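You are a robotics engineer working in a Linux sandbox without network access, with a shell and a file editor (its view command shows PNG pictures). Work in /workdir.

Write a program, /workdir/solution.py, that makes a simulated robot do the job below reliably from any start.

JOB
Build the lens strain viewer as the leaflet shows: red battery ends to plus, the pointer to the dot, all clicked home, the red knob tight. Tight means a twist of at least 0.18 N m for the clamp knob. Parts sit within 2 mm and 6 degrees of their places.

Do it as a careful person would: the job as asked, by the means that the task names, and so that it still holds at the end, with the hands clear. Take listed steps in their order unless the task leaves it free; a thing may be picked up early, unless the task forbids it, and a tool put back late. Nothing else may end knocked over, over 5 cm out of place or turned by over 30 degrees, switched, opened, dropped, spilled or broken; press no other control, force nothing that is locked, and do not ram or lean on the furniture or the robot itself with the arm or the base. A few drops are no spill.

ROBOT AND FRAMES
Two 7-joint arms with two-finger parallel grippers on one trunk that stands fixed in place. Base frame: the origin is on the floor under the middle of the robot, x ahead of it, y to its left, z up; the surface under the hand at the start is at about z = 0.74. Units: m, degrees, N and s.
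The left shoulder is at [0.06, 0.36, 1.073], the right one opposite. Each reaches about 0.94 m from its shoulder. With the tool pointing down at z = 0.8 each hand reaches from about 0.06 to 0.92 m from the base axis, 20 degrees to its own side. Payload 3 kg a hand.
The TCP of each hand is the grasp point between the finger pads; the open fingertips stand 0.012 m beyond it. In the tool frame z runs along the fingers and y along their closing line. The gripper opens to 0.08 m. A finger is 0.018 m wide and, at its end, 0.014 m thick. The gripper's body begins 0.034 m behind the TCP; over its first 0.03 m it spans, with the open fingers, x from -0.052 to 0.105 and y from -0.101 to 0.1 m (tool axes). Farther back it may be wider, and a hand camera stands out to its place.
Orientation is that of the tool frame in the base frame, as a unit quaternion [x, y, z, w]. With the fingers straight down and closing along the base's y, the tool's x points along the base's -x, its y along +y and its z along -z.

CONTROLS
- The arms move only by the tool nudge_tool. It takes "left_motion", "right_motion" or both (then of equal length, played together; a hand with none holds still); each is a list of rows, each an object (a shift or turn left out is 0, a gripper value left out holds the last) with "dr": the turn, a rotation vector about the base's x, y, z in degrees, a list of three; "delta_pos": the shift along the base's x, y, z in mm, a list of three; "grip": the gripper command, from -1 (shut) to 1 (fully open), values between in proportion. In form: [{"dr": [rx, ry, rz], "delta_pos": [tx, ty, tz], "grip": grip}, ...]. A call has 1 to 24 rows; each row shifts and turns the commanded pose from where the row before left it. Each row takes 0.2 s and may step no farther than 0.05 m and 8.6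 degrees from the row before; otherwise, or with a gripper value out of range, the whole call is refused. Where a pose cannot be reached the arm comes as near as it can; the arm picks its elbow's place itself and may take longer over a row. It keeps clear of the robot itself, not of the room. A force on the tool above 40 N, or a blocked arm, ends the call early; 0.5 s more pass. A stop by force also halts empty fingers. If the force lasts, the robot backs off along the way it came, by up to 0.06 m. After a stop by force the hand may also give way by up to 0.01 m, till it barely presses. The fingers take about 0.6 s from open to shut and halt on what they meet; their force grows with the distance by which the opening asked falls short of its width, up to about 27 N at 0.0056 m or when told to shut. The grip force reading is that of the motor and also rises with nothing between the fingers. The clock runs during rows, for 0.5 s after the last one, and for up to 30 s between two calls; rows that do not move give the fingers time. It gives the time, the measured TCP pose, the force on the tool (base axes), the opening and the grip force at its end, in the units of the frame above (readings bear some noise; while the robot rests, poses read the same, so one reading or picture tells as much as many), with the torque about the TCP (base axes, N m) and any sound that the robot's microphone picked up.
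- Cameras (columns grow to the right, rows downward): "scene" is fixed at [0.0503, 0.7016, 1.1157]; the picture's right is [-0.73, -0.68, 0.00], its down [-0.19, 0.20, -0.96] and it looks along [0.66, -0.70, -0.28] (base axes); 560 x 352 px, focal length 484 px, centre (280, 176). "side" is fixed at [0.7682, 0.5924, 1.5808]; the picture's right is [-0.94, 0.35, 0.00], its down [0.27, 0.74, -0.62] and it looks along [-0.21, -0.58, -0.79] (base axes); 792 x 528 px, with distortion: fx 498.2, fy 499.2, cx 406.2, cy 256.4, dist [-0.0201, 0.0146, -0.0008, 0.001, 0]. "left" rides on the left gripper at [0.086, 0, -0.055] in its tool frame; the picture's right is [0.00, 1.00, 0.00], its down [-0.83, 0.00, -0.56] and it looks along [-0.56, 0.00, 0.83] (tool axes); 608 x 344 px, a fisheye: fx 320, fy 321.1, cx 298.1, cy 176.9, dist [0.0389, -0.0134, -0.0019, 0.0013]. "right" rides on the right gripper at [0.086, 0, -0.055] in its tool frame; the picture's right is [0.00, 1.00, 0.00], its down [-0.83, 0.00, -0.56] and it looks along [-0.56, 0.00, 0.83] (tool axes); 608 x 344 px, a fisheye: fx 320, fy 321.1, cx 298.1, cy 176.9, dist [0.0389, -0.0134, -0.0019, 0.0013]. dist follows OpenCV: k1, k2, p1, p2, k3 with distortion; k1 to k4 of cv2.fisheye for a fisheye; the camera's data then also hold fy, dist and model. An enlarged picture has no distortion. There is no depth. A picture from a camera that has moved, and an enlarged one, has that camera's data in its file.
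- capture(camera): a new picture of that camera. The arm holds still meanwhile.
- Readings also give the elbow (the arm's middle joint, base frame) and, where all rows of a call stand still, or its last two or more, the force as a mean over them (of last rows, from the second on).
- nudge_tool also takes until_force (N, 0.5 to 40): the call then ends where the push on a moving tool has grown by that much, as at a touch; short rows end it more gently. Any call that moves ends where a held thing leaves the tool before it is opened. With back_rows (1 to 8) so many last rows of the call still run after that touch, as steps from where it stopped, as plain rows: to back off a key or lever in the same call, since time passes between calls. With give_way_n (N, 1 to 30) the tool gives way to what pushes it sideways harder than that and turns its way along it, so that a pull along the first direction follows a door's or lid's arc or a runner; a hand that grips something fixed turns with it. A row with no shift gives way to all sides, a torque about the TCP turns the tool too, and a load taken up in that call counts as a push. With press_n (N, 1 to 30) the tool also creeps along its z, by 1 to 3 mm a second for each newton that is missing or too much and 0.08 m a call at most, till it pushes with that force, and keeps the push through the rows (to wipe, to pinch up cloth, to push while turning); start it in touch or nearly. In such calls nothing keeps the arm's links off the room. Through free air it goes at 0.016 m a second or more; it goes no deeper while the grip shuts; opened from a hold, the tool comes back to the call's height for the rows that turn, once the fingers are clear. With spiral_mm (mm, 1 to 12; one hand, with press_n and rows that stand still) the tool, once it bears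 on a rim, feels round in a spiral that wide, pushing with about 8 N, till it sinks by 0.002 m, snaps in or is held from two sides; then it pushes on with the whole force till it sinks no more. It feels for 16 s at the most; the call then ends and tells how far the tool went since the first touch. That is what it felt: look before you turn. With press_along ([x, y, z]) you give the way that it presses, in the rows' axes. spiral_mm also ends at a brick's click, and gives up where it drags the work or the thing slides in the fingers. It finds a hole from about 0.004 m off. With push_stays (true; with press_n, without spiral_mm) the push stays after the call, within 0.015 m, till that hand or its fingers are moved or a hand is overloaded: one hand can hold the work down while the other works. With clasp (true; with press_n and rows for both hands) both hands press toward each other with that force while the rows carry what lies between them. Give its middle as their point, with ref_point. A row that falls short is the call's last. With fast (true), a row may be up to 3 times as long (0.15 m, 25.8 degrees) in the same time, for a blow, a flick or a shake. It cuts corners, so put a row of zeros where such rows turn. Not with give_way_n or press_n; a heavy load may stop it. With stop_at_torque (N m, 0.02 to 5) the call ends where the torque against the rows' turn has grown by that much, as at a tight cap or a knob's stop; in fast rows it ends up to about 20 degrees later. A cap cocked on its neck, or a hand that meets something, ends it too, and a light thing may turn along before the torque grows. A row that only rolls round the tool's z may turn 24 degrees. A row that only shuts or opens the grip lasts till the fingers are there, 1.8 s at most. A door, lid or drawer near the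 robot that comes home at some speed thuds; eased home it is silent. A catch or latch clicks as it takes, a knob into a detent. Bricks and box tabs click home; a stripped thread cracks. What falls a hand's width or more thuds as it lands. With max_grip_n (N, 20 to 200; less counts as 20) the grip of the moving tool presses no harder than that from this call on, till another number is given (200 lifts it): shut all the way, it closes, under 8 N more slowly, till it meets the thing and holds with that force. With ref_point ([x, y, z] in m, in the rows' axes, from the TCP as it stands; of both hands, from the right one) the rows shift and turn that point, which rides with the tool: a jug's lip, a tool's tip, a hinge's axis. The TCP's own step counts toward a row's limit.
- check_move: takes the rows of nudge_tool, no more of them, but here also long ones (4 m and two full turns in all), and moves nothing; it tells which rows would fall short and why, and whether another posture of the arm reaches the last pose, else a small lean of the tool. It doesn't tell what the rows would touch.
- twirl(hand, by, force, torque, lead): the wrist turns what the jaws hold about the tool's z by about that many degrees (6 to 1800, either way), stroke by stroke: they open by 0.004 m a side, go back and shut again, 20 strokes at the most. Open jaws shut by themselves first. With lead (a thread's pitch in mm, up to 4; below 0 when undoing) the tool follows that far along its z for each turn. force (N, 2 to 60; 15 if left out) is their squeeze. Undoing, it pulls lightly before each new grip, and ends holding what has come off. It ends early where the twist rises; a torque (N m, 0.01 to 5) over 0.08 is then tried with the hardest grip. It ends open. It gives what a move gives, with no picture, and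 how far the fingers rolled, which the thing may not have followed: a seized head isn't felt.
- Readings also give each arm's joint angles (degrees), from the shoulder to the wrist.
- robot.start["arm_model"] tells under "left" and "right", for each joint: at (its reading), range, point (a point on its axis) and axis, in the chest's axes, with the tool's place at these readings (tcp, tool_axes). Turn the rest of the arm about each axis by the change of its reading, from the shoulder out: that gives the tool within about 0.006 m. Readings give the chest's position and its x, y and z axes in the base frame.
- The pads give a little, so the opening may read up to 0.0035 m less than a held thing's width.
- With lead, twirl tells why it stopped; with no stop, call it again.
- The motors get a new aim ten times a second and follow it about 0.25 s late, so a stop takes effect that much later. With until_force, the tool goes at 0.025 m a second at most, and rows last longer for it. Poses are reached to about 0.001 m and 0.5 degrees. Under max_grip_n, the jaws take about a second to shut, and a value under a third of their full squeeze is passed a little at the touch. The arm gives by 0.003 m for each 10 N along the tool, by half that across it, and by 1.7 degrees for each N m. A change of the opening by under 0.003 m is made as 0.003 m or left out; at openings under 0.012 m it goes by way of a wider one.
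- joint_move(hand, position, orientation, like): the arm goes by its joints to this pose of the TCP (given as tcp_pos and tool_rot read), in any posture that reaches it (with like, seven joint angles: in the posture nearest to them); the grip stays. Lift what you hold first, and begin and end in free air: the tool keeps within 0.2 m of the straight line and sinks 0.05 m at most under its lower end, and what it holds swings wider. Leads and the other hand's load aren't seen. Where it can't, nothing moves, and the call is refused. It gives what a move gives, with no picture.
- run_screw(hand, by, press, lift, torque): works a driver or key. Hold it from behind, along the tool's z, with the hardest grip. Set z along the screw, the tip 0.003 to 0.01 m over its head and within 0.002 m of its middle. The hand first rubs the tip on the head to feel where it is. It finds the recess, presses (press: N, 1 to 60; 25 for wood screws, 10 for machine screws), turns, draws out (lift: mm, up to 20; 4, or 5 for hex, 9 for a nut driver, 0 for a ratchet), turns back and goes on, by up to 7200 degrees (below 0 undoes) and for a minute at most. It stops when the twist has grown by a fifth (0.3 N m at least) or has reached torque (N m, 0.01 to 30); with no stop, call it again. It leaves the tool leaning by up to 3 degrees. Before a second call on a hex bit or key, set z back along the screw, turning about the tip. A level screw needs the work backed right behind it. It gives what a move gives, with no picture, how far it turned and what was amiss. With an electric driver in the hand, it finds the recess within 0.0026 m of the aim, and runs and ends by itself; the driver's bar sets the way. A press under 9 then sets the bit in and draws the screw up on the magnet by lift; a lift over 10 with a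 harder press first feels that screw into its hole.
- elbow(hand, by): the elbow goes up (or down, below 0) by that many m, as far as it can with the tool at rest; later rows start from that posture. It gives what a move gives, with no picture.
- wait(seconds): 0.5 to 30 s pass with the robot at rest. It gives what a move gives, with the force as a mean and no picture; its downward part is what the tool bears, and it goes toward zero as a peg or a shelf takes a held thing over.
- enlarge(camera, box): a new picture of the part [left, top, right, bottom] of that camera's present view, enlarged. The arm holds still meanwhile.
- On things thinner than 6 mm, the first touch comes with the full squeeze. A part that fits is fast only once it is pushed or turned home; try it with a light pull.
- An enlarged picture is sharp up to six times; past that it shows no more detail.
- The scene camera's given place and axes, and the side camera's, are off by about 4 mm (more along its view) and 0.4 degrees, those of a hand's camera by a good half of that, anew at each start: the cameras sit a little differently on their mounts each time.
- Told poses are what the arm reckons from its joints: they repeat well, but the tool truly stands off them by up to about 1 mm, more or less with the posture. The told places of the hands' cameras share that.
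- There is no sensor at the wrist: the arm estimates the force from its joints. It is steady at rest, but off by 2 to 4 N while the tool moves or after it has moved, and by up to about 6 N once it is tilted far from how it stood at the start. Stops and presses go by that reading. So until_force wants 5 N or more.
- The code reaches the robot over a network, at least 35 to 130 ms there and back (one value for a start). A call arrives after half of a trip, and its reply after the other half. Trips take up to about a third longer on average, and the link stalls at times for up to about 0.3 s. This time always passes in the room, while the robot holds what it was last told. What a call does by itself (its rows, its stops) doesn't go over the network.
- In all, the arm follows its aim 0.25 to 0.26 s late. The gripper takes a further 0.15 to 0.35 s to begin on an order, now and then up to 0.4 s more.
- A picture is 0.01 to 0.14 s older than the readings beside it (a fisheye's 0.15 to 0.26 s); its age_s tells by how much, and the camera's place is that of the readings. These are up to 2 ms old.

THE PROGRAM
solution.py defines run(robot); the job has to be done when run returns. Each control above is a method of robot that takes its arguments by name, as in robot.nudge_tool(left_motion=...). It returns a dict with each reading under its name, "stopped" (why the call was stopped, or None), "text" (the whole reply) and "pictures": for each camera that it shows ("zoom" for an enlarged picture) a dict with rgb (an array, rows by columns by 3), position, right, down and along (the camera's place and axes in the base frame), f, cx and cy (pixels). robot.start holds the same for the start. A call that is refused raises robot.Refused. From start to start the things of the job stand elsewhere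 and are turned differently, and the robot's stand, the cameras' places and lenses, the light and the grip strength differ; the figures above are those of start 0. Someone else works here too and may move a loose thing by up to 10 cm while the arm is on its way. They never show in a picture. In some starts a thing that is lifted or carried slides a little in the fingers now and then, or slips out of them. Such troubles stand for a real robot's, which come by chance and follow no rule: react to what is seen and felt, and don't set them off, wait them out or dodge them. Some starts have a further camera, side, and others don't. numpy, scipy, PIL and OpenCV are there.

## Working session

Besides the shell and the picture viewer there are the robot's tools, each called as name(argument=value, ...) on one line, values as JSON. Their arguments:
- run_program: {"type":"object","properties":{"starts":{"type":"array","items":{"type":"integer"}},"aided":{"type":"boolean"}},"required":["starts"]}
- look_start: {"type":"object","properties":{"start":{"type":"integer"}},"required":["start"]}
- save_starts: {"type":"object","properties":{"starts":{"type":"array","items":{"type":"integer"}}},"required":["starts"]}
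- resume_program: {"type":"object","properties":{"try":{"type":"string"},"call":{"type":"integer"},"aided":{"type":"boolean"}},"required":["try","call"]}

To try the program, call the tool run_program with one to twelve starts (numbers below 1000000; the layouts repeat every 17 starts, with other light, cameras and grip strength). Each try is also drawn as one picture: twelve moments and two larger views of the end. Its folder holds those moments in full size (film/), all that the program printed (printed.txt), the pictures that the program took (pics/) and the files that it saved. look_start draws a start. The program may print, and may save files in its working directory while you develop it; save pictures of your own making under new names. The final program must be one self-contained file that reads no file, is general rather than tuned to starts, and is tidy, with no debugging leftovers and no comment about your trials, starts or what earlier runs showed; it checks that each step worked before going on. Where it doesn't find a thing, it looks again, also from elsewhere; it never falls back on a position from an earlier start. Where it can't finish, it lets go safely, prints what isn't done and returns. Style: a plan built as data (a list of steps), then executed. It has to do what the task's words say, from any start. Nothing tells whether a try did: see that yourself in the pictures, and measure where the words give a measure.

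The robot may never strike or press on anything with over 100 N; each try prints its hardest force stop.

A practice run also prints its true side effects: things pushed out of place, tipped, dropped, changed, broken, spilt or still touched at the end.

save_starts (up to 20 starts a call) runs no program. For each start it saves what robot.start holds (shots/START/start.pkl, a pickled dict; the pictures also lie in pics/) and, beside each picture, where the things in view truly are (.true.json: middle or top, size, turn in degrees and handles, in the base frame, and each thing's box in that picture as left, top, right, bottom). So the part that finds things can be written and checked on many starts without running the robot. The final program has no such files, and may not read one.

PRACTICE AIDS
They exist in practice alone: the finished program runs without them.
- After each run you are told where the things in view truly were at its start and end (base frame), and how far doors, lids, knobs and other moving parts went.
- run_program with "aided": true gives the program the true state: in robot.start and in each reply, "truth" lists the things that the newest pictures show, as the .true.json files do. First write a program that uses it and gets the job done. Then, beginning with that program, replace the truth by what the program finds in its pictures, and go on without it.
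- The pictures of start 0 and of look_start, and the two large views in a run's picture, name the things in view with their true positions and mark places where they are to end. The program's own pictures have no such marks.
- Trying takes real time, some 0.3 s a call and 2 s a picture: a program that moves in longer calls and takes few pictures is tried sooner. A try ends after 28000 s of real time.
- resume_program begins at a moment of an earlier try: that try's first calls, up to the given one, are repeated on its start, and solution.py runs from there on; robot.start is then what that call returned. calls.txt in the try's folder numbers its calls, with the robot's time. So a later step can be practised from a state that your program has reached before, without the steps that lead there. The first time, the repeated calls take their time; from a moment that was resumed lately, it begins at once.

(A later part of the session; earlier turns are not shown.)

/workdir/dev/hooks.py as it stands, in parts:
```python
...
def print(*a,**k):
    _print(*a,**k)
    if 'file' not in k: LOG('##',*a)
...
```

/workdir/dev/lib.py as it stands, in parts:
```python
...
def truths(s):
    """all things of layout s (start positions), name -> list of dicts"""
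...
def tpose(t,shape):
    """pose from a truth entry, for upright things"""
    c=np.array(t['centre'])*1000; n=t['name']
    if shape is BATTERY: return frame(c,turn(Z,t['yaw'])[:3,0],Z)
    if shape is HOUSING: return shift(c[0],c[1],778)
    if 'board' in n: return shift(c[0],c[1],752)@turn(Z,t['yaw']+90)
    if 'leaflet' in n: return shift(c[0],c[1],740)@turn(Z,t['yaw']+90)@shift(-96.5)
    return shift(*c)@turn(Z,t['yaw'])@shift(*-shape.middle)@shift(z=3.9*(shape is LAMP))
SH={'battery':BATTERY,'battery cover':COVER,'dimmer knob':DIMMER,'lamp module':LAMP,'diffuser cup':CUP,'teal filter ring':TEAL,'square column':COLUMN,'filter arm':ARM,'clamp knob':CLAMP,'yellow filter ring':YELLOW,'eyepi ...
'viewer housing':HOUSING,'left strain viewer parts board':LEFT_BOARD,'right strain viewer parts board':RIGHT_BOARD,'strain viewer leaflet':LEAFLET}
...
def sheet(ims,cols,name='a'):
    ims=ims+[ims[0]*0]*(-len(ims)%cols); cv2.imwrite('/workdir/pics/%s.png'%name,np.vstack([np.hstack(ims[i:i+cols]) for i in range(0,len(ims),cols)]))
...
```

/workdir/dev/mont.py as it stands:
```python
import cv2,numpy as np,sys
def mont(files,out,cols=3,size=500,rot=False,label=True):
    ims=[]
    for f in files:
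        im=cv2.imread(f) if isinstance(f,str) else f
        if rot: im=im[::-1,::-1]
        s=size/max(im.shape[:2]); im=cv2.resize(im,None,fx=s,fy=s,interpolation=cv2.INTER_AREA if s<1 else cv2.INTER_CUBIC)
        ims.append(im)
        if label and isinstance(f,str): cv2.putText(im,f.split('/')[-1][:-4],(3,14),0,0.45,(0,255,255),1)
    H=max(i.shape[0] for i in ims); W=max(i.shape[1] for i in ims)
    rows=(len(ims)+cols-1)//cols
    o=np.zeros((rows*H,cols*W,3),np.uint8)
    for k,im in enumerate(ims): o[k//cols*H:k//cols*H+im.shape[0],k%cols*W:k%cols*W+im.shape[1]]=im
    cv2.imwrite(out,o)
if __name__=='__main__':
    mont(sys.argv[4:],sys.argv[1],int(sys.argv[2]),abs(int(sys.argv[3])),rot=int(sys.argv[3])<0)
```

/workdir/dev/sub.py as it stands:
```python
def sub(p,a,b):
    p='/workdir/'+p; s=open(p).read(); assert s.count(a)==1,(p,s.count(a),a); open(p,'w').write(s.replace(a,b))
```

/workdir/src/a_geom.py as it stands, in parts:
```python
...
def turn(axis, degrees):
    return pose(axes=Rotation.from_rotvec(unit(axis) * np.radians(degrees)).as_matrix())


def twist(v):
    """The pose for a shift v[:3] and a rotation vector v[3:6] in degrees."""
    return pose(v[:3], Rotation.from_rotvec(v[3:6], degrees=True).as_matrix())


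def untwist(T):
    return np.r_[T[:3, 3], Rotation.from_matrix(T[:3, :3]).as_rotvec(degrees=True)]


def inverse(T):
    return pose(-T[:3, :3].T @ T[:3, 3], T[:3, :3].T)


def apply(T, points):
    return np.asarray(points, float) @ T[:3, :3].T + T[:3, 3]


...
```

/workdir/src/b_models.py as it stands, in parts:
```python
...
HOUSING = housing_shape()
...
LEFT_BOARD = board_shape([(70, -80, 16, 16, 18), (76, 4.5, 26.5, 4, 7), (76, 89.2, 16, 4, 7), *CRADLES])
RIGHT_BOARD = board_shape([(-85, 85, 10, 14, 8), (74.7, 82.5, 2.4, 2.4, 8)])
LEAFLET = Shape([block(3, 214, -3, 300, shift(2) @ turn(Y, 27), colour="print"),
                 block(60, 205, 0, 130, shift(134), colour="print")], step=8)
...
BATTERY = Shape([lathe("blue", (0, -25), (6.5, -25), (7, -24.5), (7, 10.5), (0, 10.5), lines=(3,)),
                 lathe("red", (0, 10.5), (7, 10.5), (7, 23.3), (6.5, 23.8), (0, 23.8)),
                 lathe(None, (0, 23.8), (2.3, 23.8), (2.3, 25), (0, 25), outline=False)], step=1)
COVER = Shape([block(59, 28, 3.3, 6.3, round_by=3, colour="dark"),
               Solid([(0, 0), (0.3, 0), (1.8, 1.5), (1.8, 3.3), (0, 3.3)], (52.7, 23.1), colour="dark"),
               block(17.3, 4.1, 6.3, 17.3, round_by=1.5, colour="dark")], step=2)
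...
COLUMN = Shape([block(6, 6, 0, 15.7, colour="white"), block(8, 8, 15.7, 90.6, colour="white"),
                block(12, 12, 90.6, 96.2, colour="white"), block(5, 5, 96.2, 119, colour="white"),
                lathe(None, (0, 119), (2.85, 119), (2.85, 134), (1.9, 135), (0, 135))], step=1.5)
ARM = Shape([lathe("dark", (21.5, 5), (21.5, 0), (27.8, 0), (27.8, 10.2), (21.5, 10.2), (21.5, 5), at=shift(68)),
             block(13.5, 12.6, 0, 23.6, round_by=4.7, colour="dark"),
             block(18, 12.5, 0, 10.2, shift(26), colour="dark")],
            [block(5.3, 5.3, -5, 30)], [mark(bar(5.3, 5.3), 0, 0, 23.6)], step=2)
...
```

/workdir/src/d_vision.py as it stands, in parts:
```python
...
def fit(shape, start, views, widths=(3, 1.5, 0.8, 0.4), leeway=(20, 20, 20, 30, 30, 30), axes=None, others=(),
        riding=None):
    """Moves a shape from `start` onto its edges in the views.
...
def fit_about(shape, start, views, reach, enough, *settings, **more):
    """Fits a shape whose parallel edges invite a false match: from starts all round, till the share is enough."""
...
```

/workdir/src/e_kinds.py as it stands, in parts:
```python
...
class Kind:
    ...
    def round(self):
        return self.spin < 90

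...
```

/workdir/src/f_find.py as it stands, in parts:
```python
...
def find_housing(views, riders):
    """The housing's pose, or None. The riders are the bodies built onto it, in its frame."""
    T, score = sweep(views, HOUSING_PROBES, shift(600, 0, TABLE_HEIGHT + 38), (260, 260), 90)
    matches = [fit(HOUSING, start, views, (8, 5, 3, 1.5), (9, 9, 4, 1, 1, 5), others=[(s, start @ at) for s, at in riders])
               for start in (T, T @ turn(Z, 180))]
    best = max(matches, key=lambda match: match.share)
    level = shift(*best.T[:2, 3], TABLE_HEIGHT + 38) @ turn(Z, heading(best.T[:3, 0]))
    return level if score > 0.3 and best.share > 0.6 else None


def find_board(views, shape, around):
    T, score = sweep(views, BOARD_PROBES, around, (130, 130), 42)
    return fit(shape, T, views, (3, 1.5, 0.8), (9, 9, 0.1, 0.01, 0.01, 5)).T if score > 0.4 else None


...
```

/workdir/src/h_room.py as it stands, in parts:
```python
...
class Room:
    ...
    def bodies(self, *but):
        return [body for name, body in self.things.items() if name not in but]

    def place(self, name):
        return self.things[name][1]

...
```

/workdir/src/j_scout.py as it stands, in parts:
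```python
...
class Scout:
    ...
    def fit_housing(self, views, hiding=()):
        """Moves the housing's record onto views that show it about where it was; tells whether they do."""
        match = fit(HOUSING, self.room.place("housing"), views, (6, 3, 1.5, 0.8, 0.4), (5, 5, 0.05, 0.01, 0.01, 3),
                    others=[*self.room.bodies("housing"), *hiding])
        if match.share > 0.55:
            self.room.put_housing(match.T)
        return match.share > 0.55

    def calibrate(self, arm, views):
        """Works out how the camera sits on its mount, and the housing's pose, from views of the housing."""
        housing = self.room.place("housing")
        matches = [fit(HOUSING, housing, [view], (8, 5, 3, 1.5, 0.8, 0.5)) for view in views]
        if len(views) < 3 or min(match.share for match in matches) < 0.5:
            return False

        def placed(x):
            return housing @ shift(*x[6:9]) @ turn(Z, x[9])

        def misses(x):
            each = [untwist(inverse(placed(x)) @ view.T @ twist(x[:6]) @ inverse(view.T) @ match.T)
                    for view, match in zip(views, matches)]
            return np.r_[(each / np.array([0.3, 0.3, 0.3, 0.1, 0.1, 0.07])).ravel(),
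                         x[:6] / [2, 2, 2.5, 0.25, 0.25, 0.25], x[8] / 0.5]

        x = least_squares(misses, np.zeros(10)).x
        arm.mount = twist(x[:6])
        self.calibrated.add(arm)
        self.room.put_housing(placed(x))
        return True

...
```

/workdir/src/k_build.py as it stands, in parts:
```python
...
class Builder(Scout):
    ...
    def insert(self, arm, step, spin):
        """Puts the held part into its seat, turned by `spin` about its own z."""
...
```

```bash
cd /workdir && python - <<'E'
import sys; sys.path.insert(0,'dev')
from sub import sub
sub('src/j_scout.py','''        matches = [fit(HOUSING, housing, [view], (8, 5, 3, 1.5, 0.8, 0.5)) for view in views]
        if len(views) < 3 or min(match.share for match in matches) < 0.5:
            return False
''','''        matches = [(view, fit_about(HOUSING, housing, [view], 6, 0.85, (8, 5, 3, 1.5, 0.8, 0.5))) for view in views]
        matches = [(view, match) for view, match in matches if match.share > 0.72]
        if len(matches) < 3:
            return False
''')
sub('src/j_scout.py','''            each = [untwist(inverse(placed(x)) @ view.T @ twist(x[:6]) @ inverse(view.T) @ match.T)
                    for view, match in zip(views, matches)]
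''','''            each = [untwist(inverse(placed(x)) @ view.T @ twist(x[:6]) @ inverse(view.T) @ match.T) for view, match in matches]
''')
sub('src/j_scout.py','''        match = fit(HOUSING, self.room.place("housing"), views, (6, 3, 1.5, 0.8, 0.4), (5, 5, 0.05, 0.01, 0.01, 3),
                    others=[*self.room.bodies("housing"), *hiding])
''','''        match = fit_about(HOUSING, self.room.place("housing"), views, 5, 0.8, (5, 3, 1.5, 0.8, 0.4),
                          (5, 5, 0.05, 0.01, 0.01, 3), others=[*self.room.bodies("housing"), *hiding])
''')
sub('src/f_find.py','''    return fit(shape, T, views, (3, 1.5, 0.8), (9, 9, 0.1, 0.01, 0.01, 5)).T if score > 0.4 else None''',
'''    return fit_about(shape, T, views, 4, 0.66, (3, 1.5, 0.8), (9, 9, 0.1, 0.01, 0.01, 5)).T if score > 0.4 else None''')
sub('src/f_find.py','''    matches = [fit(HOUSING, start, views, (8, 5, 3, 1.5), (9, 9, 4, 1, 1, 5), others=[(s, start @ at) for s, at in riders])
               for start in (T, T @ turn(Z, 180))]''','''    matches = [fit_about(HOUSING, start, views, 6, 0.85, (8, 5, 3, 1.5), (9, 9, 4, 1, 1, 5),
                         others=[(shape, start @ at) for shape, at in riders]) for start in (T, T @ turn(Z, 180))]''')
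E
cat > /tmp/t.py <<'E'
import sys; sys.path.insert(0,'/workdir/dev')
from lib import *
for s in range(17):
    t=truths(s)
    try:
        B=tpose(t['left strain viewer parts board'][0],LEFT_BOARD); c=t['square column'][0]
        H=np.array(t['viewer housing'][0]['centre'])*1000
        print(s,apply(inverse(B),np.array(c['centre'])*1000),c['tilt'],'housing',H,t['viewer housing'][0]['yaw'])
    except KeyError as e: print(s,'missing',e)
E
python /tmp/t.py; cat runs/033_start54/log.txt | cut -c1-220 | sed -n 1,60p
```

```text
0 [ 70. -80.  69.] 0 housing [679.   5. 764.] -90.0
1 [ 70. -80.  69.] 0 housing [629.   5. 764.] -90.0
2 [ 69.21 -80.82  69.  ] 0 housing [629.  55. 764.] -90.0
3 [ 71.27 -79.54  69.  ] 0 housing [529.  55. 764.] -90.0
4 [ 70.58 -80.12  69.  ] 0 housing [629. -45. 764.] -90.0
5 [ 70.26 -80.43  69.  ] 0 housing [579.  55. 764.] -90.0
6 [ 69.76 -80.1   69.  ] 0 housing [629.  55. 764.] -90.0
7 [ 70.17 -79.19  69.  ] 0 housing [579.   5. 764.] -90.0
8 [ 70. -80.  69.] 0 housing [629.   5. 764.] -90.0
9 [ 69.82 -79.61  69.  ] 0 housing [579.   5. 764.] -90.0
10 [ 70.82 -79.58  69.  ] 0 housing [529. -95. 764.] -90.0
11 [ 68.95 -80.65  69.  ] 0 housing [629.   5. 764.] -90.0
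12 [ 70.2  -80.16  69.  ] 0 housing [579.  55. 764.] -90.0
13 [ 68.77 -80.25  69.  ] 0 housing [479.  55. 764.] -90.0
14 [ 70.05 -79.76  69.  ] 0 housing [579. -45. 764.] -90.0
15 [ 70.27 -79.5   69.  ] 0 housing [629.  55. 764.] -90.0
16 [ 69.86 -80.61  69.  ] 0 housing [629.   5. 764.] -90.0
[17 23]   calibrate left True [ 0.1 -2.8  1.8 -0.2 -0.  -0. ] [529.   55.3 778.1   0.    0.    0.1]
[43 60]   calibrate right True [ 0.3 -1.3 -1.5  0.  -0.1 -0.1] [528.8  55.5 778.    0.    0.    0.1]
[52 71]   spot column [20] #0.. 0s at [556. 257. 821.] tilt 0 yaw 3 | err [0.1 0.5 0.3] true tilt 0 yaw -88
[52 71]   spot filter arm [20] #0.. 5s at [556. 378. 770.] tilt 0 yaw -87 | err [-0.2  0.3 -0.9] true tilt 0 yaw -88
[52 71]   spot cover [20] #0.. 1s at [450. 398. 760.] tilt 2 yaw 63 | err [ 0.2 -0.5 -1.3] true tilt 0 yaw 63
[52 71]   spot battery 1 [20] #0.. 4s at [681. 228. 747.] tilt 90 yaw -10 | err [-0.   0.9 -0. ] true tilt 134 yaw -77
[52 71]   spot battery 2 [20] #0.. 5s at [543. 159. 747.] tilt 91 yaw 6 | err [ 0.4 -0.4  0.4] true tilt 44 yaw 164
[52 71]   spot eyepiece [20] #0.. 3s at [ 462. -138.  765.] tilt 1 yaw 0 | err [ 0.5  0.3 -0.8] true tilt 0 yaw 30
[52 71]   spot teal ring [20] #0.. 8s at [ 527. -356.  756.] tilt 24 yaw -61 | err [0.4 0.1 0.3] true tilt 23 yaw 130
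[52 71]   spot yellow ring [20] #0.. 6s at [ 441. -348.  761.] tilt 1 yaw 69 | err [0.6 0.2 0.4] true tilt 0 yaw -22
[52 71]   spot diffuser cup [20] #0.. 2s at [ 504. -243.  766.] tilt 0 yaw -155 | err [ 0.5  0.4 -0.3] true tilt 0 yaw 7
[52 71]   spot clamp knob [20] #0.. 2s at [ 366. -291.  752.] tilt 59 yaw -178 | err [ 0.2 -0.1 -1.3] true tilt 58 yaw 108
[52 71]   spot lamp [20] #0.. 3s at [576. -49. 751.] tilt 178 yaw 180 | err [ 0.6 -0.1 -0.5] true tilt 180 yaw 64
[52 71]   spot dimmer knob [20] #0.. 10s at [ 555. -188.  760.] tilt 1 yaw 0 | err [ 0.4  0.4 -0.3] true tilt 0 yaw 24
[52 71] ===== battery 1 real 185
[63 120]   inspect battery 1 #16,17 1s at [680. 227. 747.] tilt 91 yaw -42 | err [-0.6  0.4  0.2] true tilt 134 yaw -77
[63 120]   choose Moving left 3s price 40 play 18 tilt 1>0 goal [680. 419. 747.] tilt 90
[69 135]     fit pick #18 0.99 [-0.5 -0.   0.7 -0.6 -0.1  0.5]
[69 135]     fit pick #18,16,17 1.00 [-0.   0.  -0.  -0.2 -0.   0. ]
[79 147]   picked gap 49.6/50.0
[84 155]     fit fitted #19 1.00 [ 0.8 -0.1  0.3  0.   0.  -0.1]
[99 176]   inspect battery 1 #20,21 1s at [680. 417. 747.] tilt 90 yaw -68 | err [0.3 0.1 0.4] true tilt 135 yaw -135
[99 176]   choose Building left 1s price 40 play 18 tilt 18>18 goal [492.  27. 766.] tilt 90
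[106 198]     fit pick #22 0.99 [ 0.8  0.5  0.5 -0.1  0.1 -0.3]
[106 198]     fit pick #22,20,21 0.93 [-0. -0.  0. -0.  0.  0.]
[116 209]   picked gap 13.2/14.0
[121 220]     fit fit_housing #23 0.97 [ 0.2 -0.6  0.  -0.  -0.   0.1]
[124 223]     fit fitted #24 0.98 [ 1.2 -0.   0.9  0.  -0.9  0.2]
[125 223]     fit sight_support #25 0.92 [-0.2  0.3  0.1  0.   0.  -0. ]
[132 231]   lower True height 7.1 off [0.1 0.3] [ 1.   0.5 -0.6]
[138 238]     ! nudge_tool ['heard: snap']
[139 239]   push True steps 6 moved [-0.2 -0.1 -6.4] max [ 3.2 -5.1 10.5]
[143 244]     fit sits #26 0.84 [-0.4 -0.2  1.4  0.4  0.   0.3]
[143 244]   confirmed at [492.  26. 766.] tilt 90 yaw 0 | err [ 0.1  0.3 -0.4] true tilt 135 yaw -90
[143 244] ## battery 1: built in
[143 244] ===== battery 2 real 302
[151 254]   inspect battery 2 #27,28 1s at [543. 159. 748.] tilt 91 yaw -28 | err [-0.5 -0.2  0.6] true tilt 45 yaw 164
[151 254]   choose Moving left 30s price 92 play 8 tilt 6>0 goal [680. 419. 747.] tilt 90
[156 289]     fit pick #29 0.93 [ 0.3 -0.2 -0.2  0.1  0.4 -0.6]
[156 289]     fit pick #29,27,28 0.96 [ 0.  -0.  -0.1  0.1  0.2 -0. ]
[158 291]     ! nudge_tool ['stopped in row 1 (left hand): the force on the tool passed its limit at 45 N (the readings are from after the stop); the commanded pose is now the measured one']
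[158 291] ## battery 2: the left arm was stopped: stopped in row 1 (left hand): the force on the tool passed its limit at 45 N (the readings are from after the stop); the commanded pose is now the measured one
[159 293] ===== battery 2 real 357
[167 302]   inspect battery 2 #30,31 1s at [543. 159. 747.] tilt 91 yaw -55 | err [-0.2 -0.1  0.5] true tilt 45 yaw 164
[167 302]   choose Moving left 28s price 84 play 8 tilt 6>0 goal [680. 419. 747.] tilt 90
[173 343]     fit pick #32 0.92 [-0.1 -0.2 -0.2  0.1  0.3 -0.4]
[173 343]     fit pick #32,30,31 0.97 [ 0.  -0.  -0.1 -0.  -0.1  0.1]
[175 345]     ! nudge_tool ['stopped in row 2 (left hand): the force on the tool passed its limit at 49 N (the readings are from after the stop); the commanded pose is now the measured one']
[175 345] ## battery 2: the left arm was stopped: stopped in row 2 (left hand): the force on the tool passed its limit at 49 N (the readings are from after the stop); the commanded pose is now the measured one
[176 347] ===== battery 2 real 411
[184 357]   inspect battery 2 #33,34 1s at [542. 159. 747.] tilt 90 yaw -60 | err [-0.5 -0.4  0.5] true tilt 45 yaw 164
[184 357]   choose Moving left 27s price 103 play 8 tilt 12>0 goal [680. 419. 747.] tilt 90
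[190 396]     fit pick #35 0.96 [ 0.4  0.1 -0.   0.   0.1 -0.1]
[190 396]     fit pick #35,33,34 0.98 [-0.   0.1  0.1  0.   0.1 -0. ]
[193 399]     ! nudge_tool ['stopped in row 1 (left hand): the force on the tool passed its limit at 48 N (the readings are from after the stop); the commanded pose is now the measured one']
[193 399] ## battery 2: the left arm was stopped: stopped in row 1 (left hand): the force on the tool passed its limit at 48 N (the readings are from after the stop); the commanded pose is now the measured one
[194 401] ===== battery 2 real 464
[203 411]   inspect battery 2 #36,37 1s at [543. 159. 748.] tilt 90 yaw -87 | err [-0.4 -0.3  0.7] true tilt 45 yaw 164
[203 411]   choose Moving left 29s price 91 play 8 tilt 6>0 goal [680. 419. 747.] tilt 90
[209 452]     fit pick #38 0.96 [ 0.1 -0.2 -0.2  0.1  0.3 -0.4]
```

```bash
cd /workdir && cat > /tmp/t.py <<'E'
import sys; sys.path.insert(0,'/workdir/dev')
from lib import *
ims=[]
for s in range(17):
    t=truths(s); H=np.array(t['viewer housing'][0]['centre'])*1000
    k=0.52; im=np.full((330,600,3),255,np.uint8)
    def px(p): return np.c_[300-(p[:,1]-H[1])*k,165-(p[:,0]-H[0])*k].round().astype(np.int32)
    for n in sorted(t,key=lambda n:n not in SH or not('board' in n)):
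        if n not in SH: continue
        for e in t[n]:
            shape=SH[n]; c=np.array(e['centre'])*1000
            if shape in(HOUSING,LEFT_BOARD,RIGHT_BOARD,LEAFLET,COVER,ARM,COLUMN,BATTERY):
                T=tpose(e,shape)
                for col,p in shape.pieces: cv2.polylines(im,[cv2.convexHull(px(apply(T,p)))],True,(0,0,0) if shape is not BATTERY else (255,0,0),1)
            else:
                u=px(c[None])[0]; r=shape.points[:,0].max(); cv2.circle(im,tuple(int(x) for x in u),int(r*k),(0,0,255),1)
                cv2.putText(im,'%s%d'%(n[:3],e['tilt']),(int(u[0])-18,int(u[1])-int(r*k)-2),0,.38,(0,100,0),1,cv2.LINE_AA)
    cv2.putText(im,'L%d'%s,(5,20),0,.7,(0,0,0),2); cv2.rectangle(im,(0,0),(599,329),(128,128,128)); ims.append(im)
sheet(ims[:9],3,'a'); sheet(ims[9:],3,'b')
E
python /tmp/t.py
```

```text
(no output)
```

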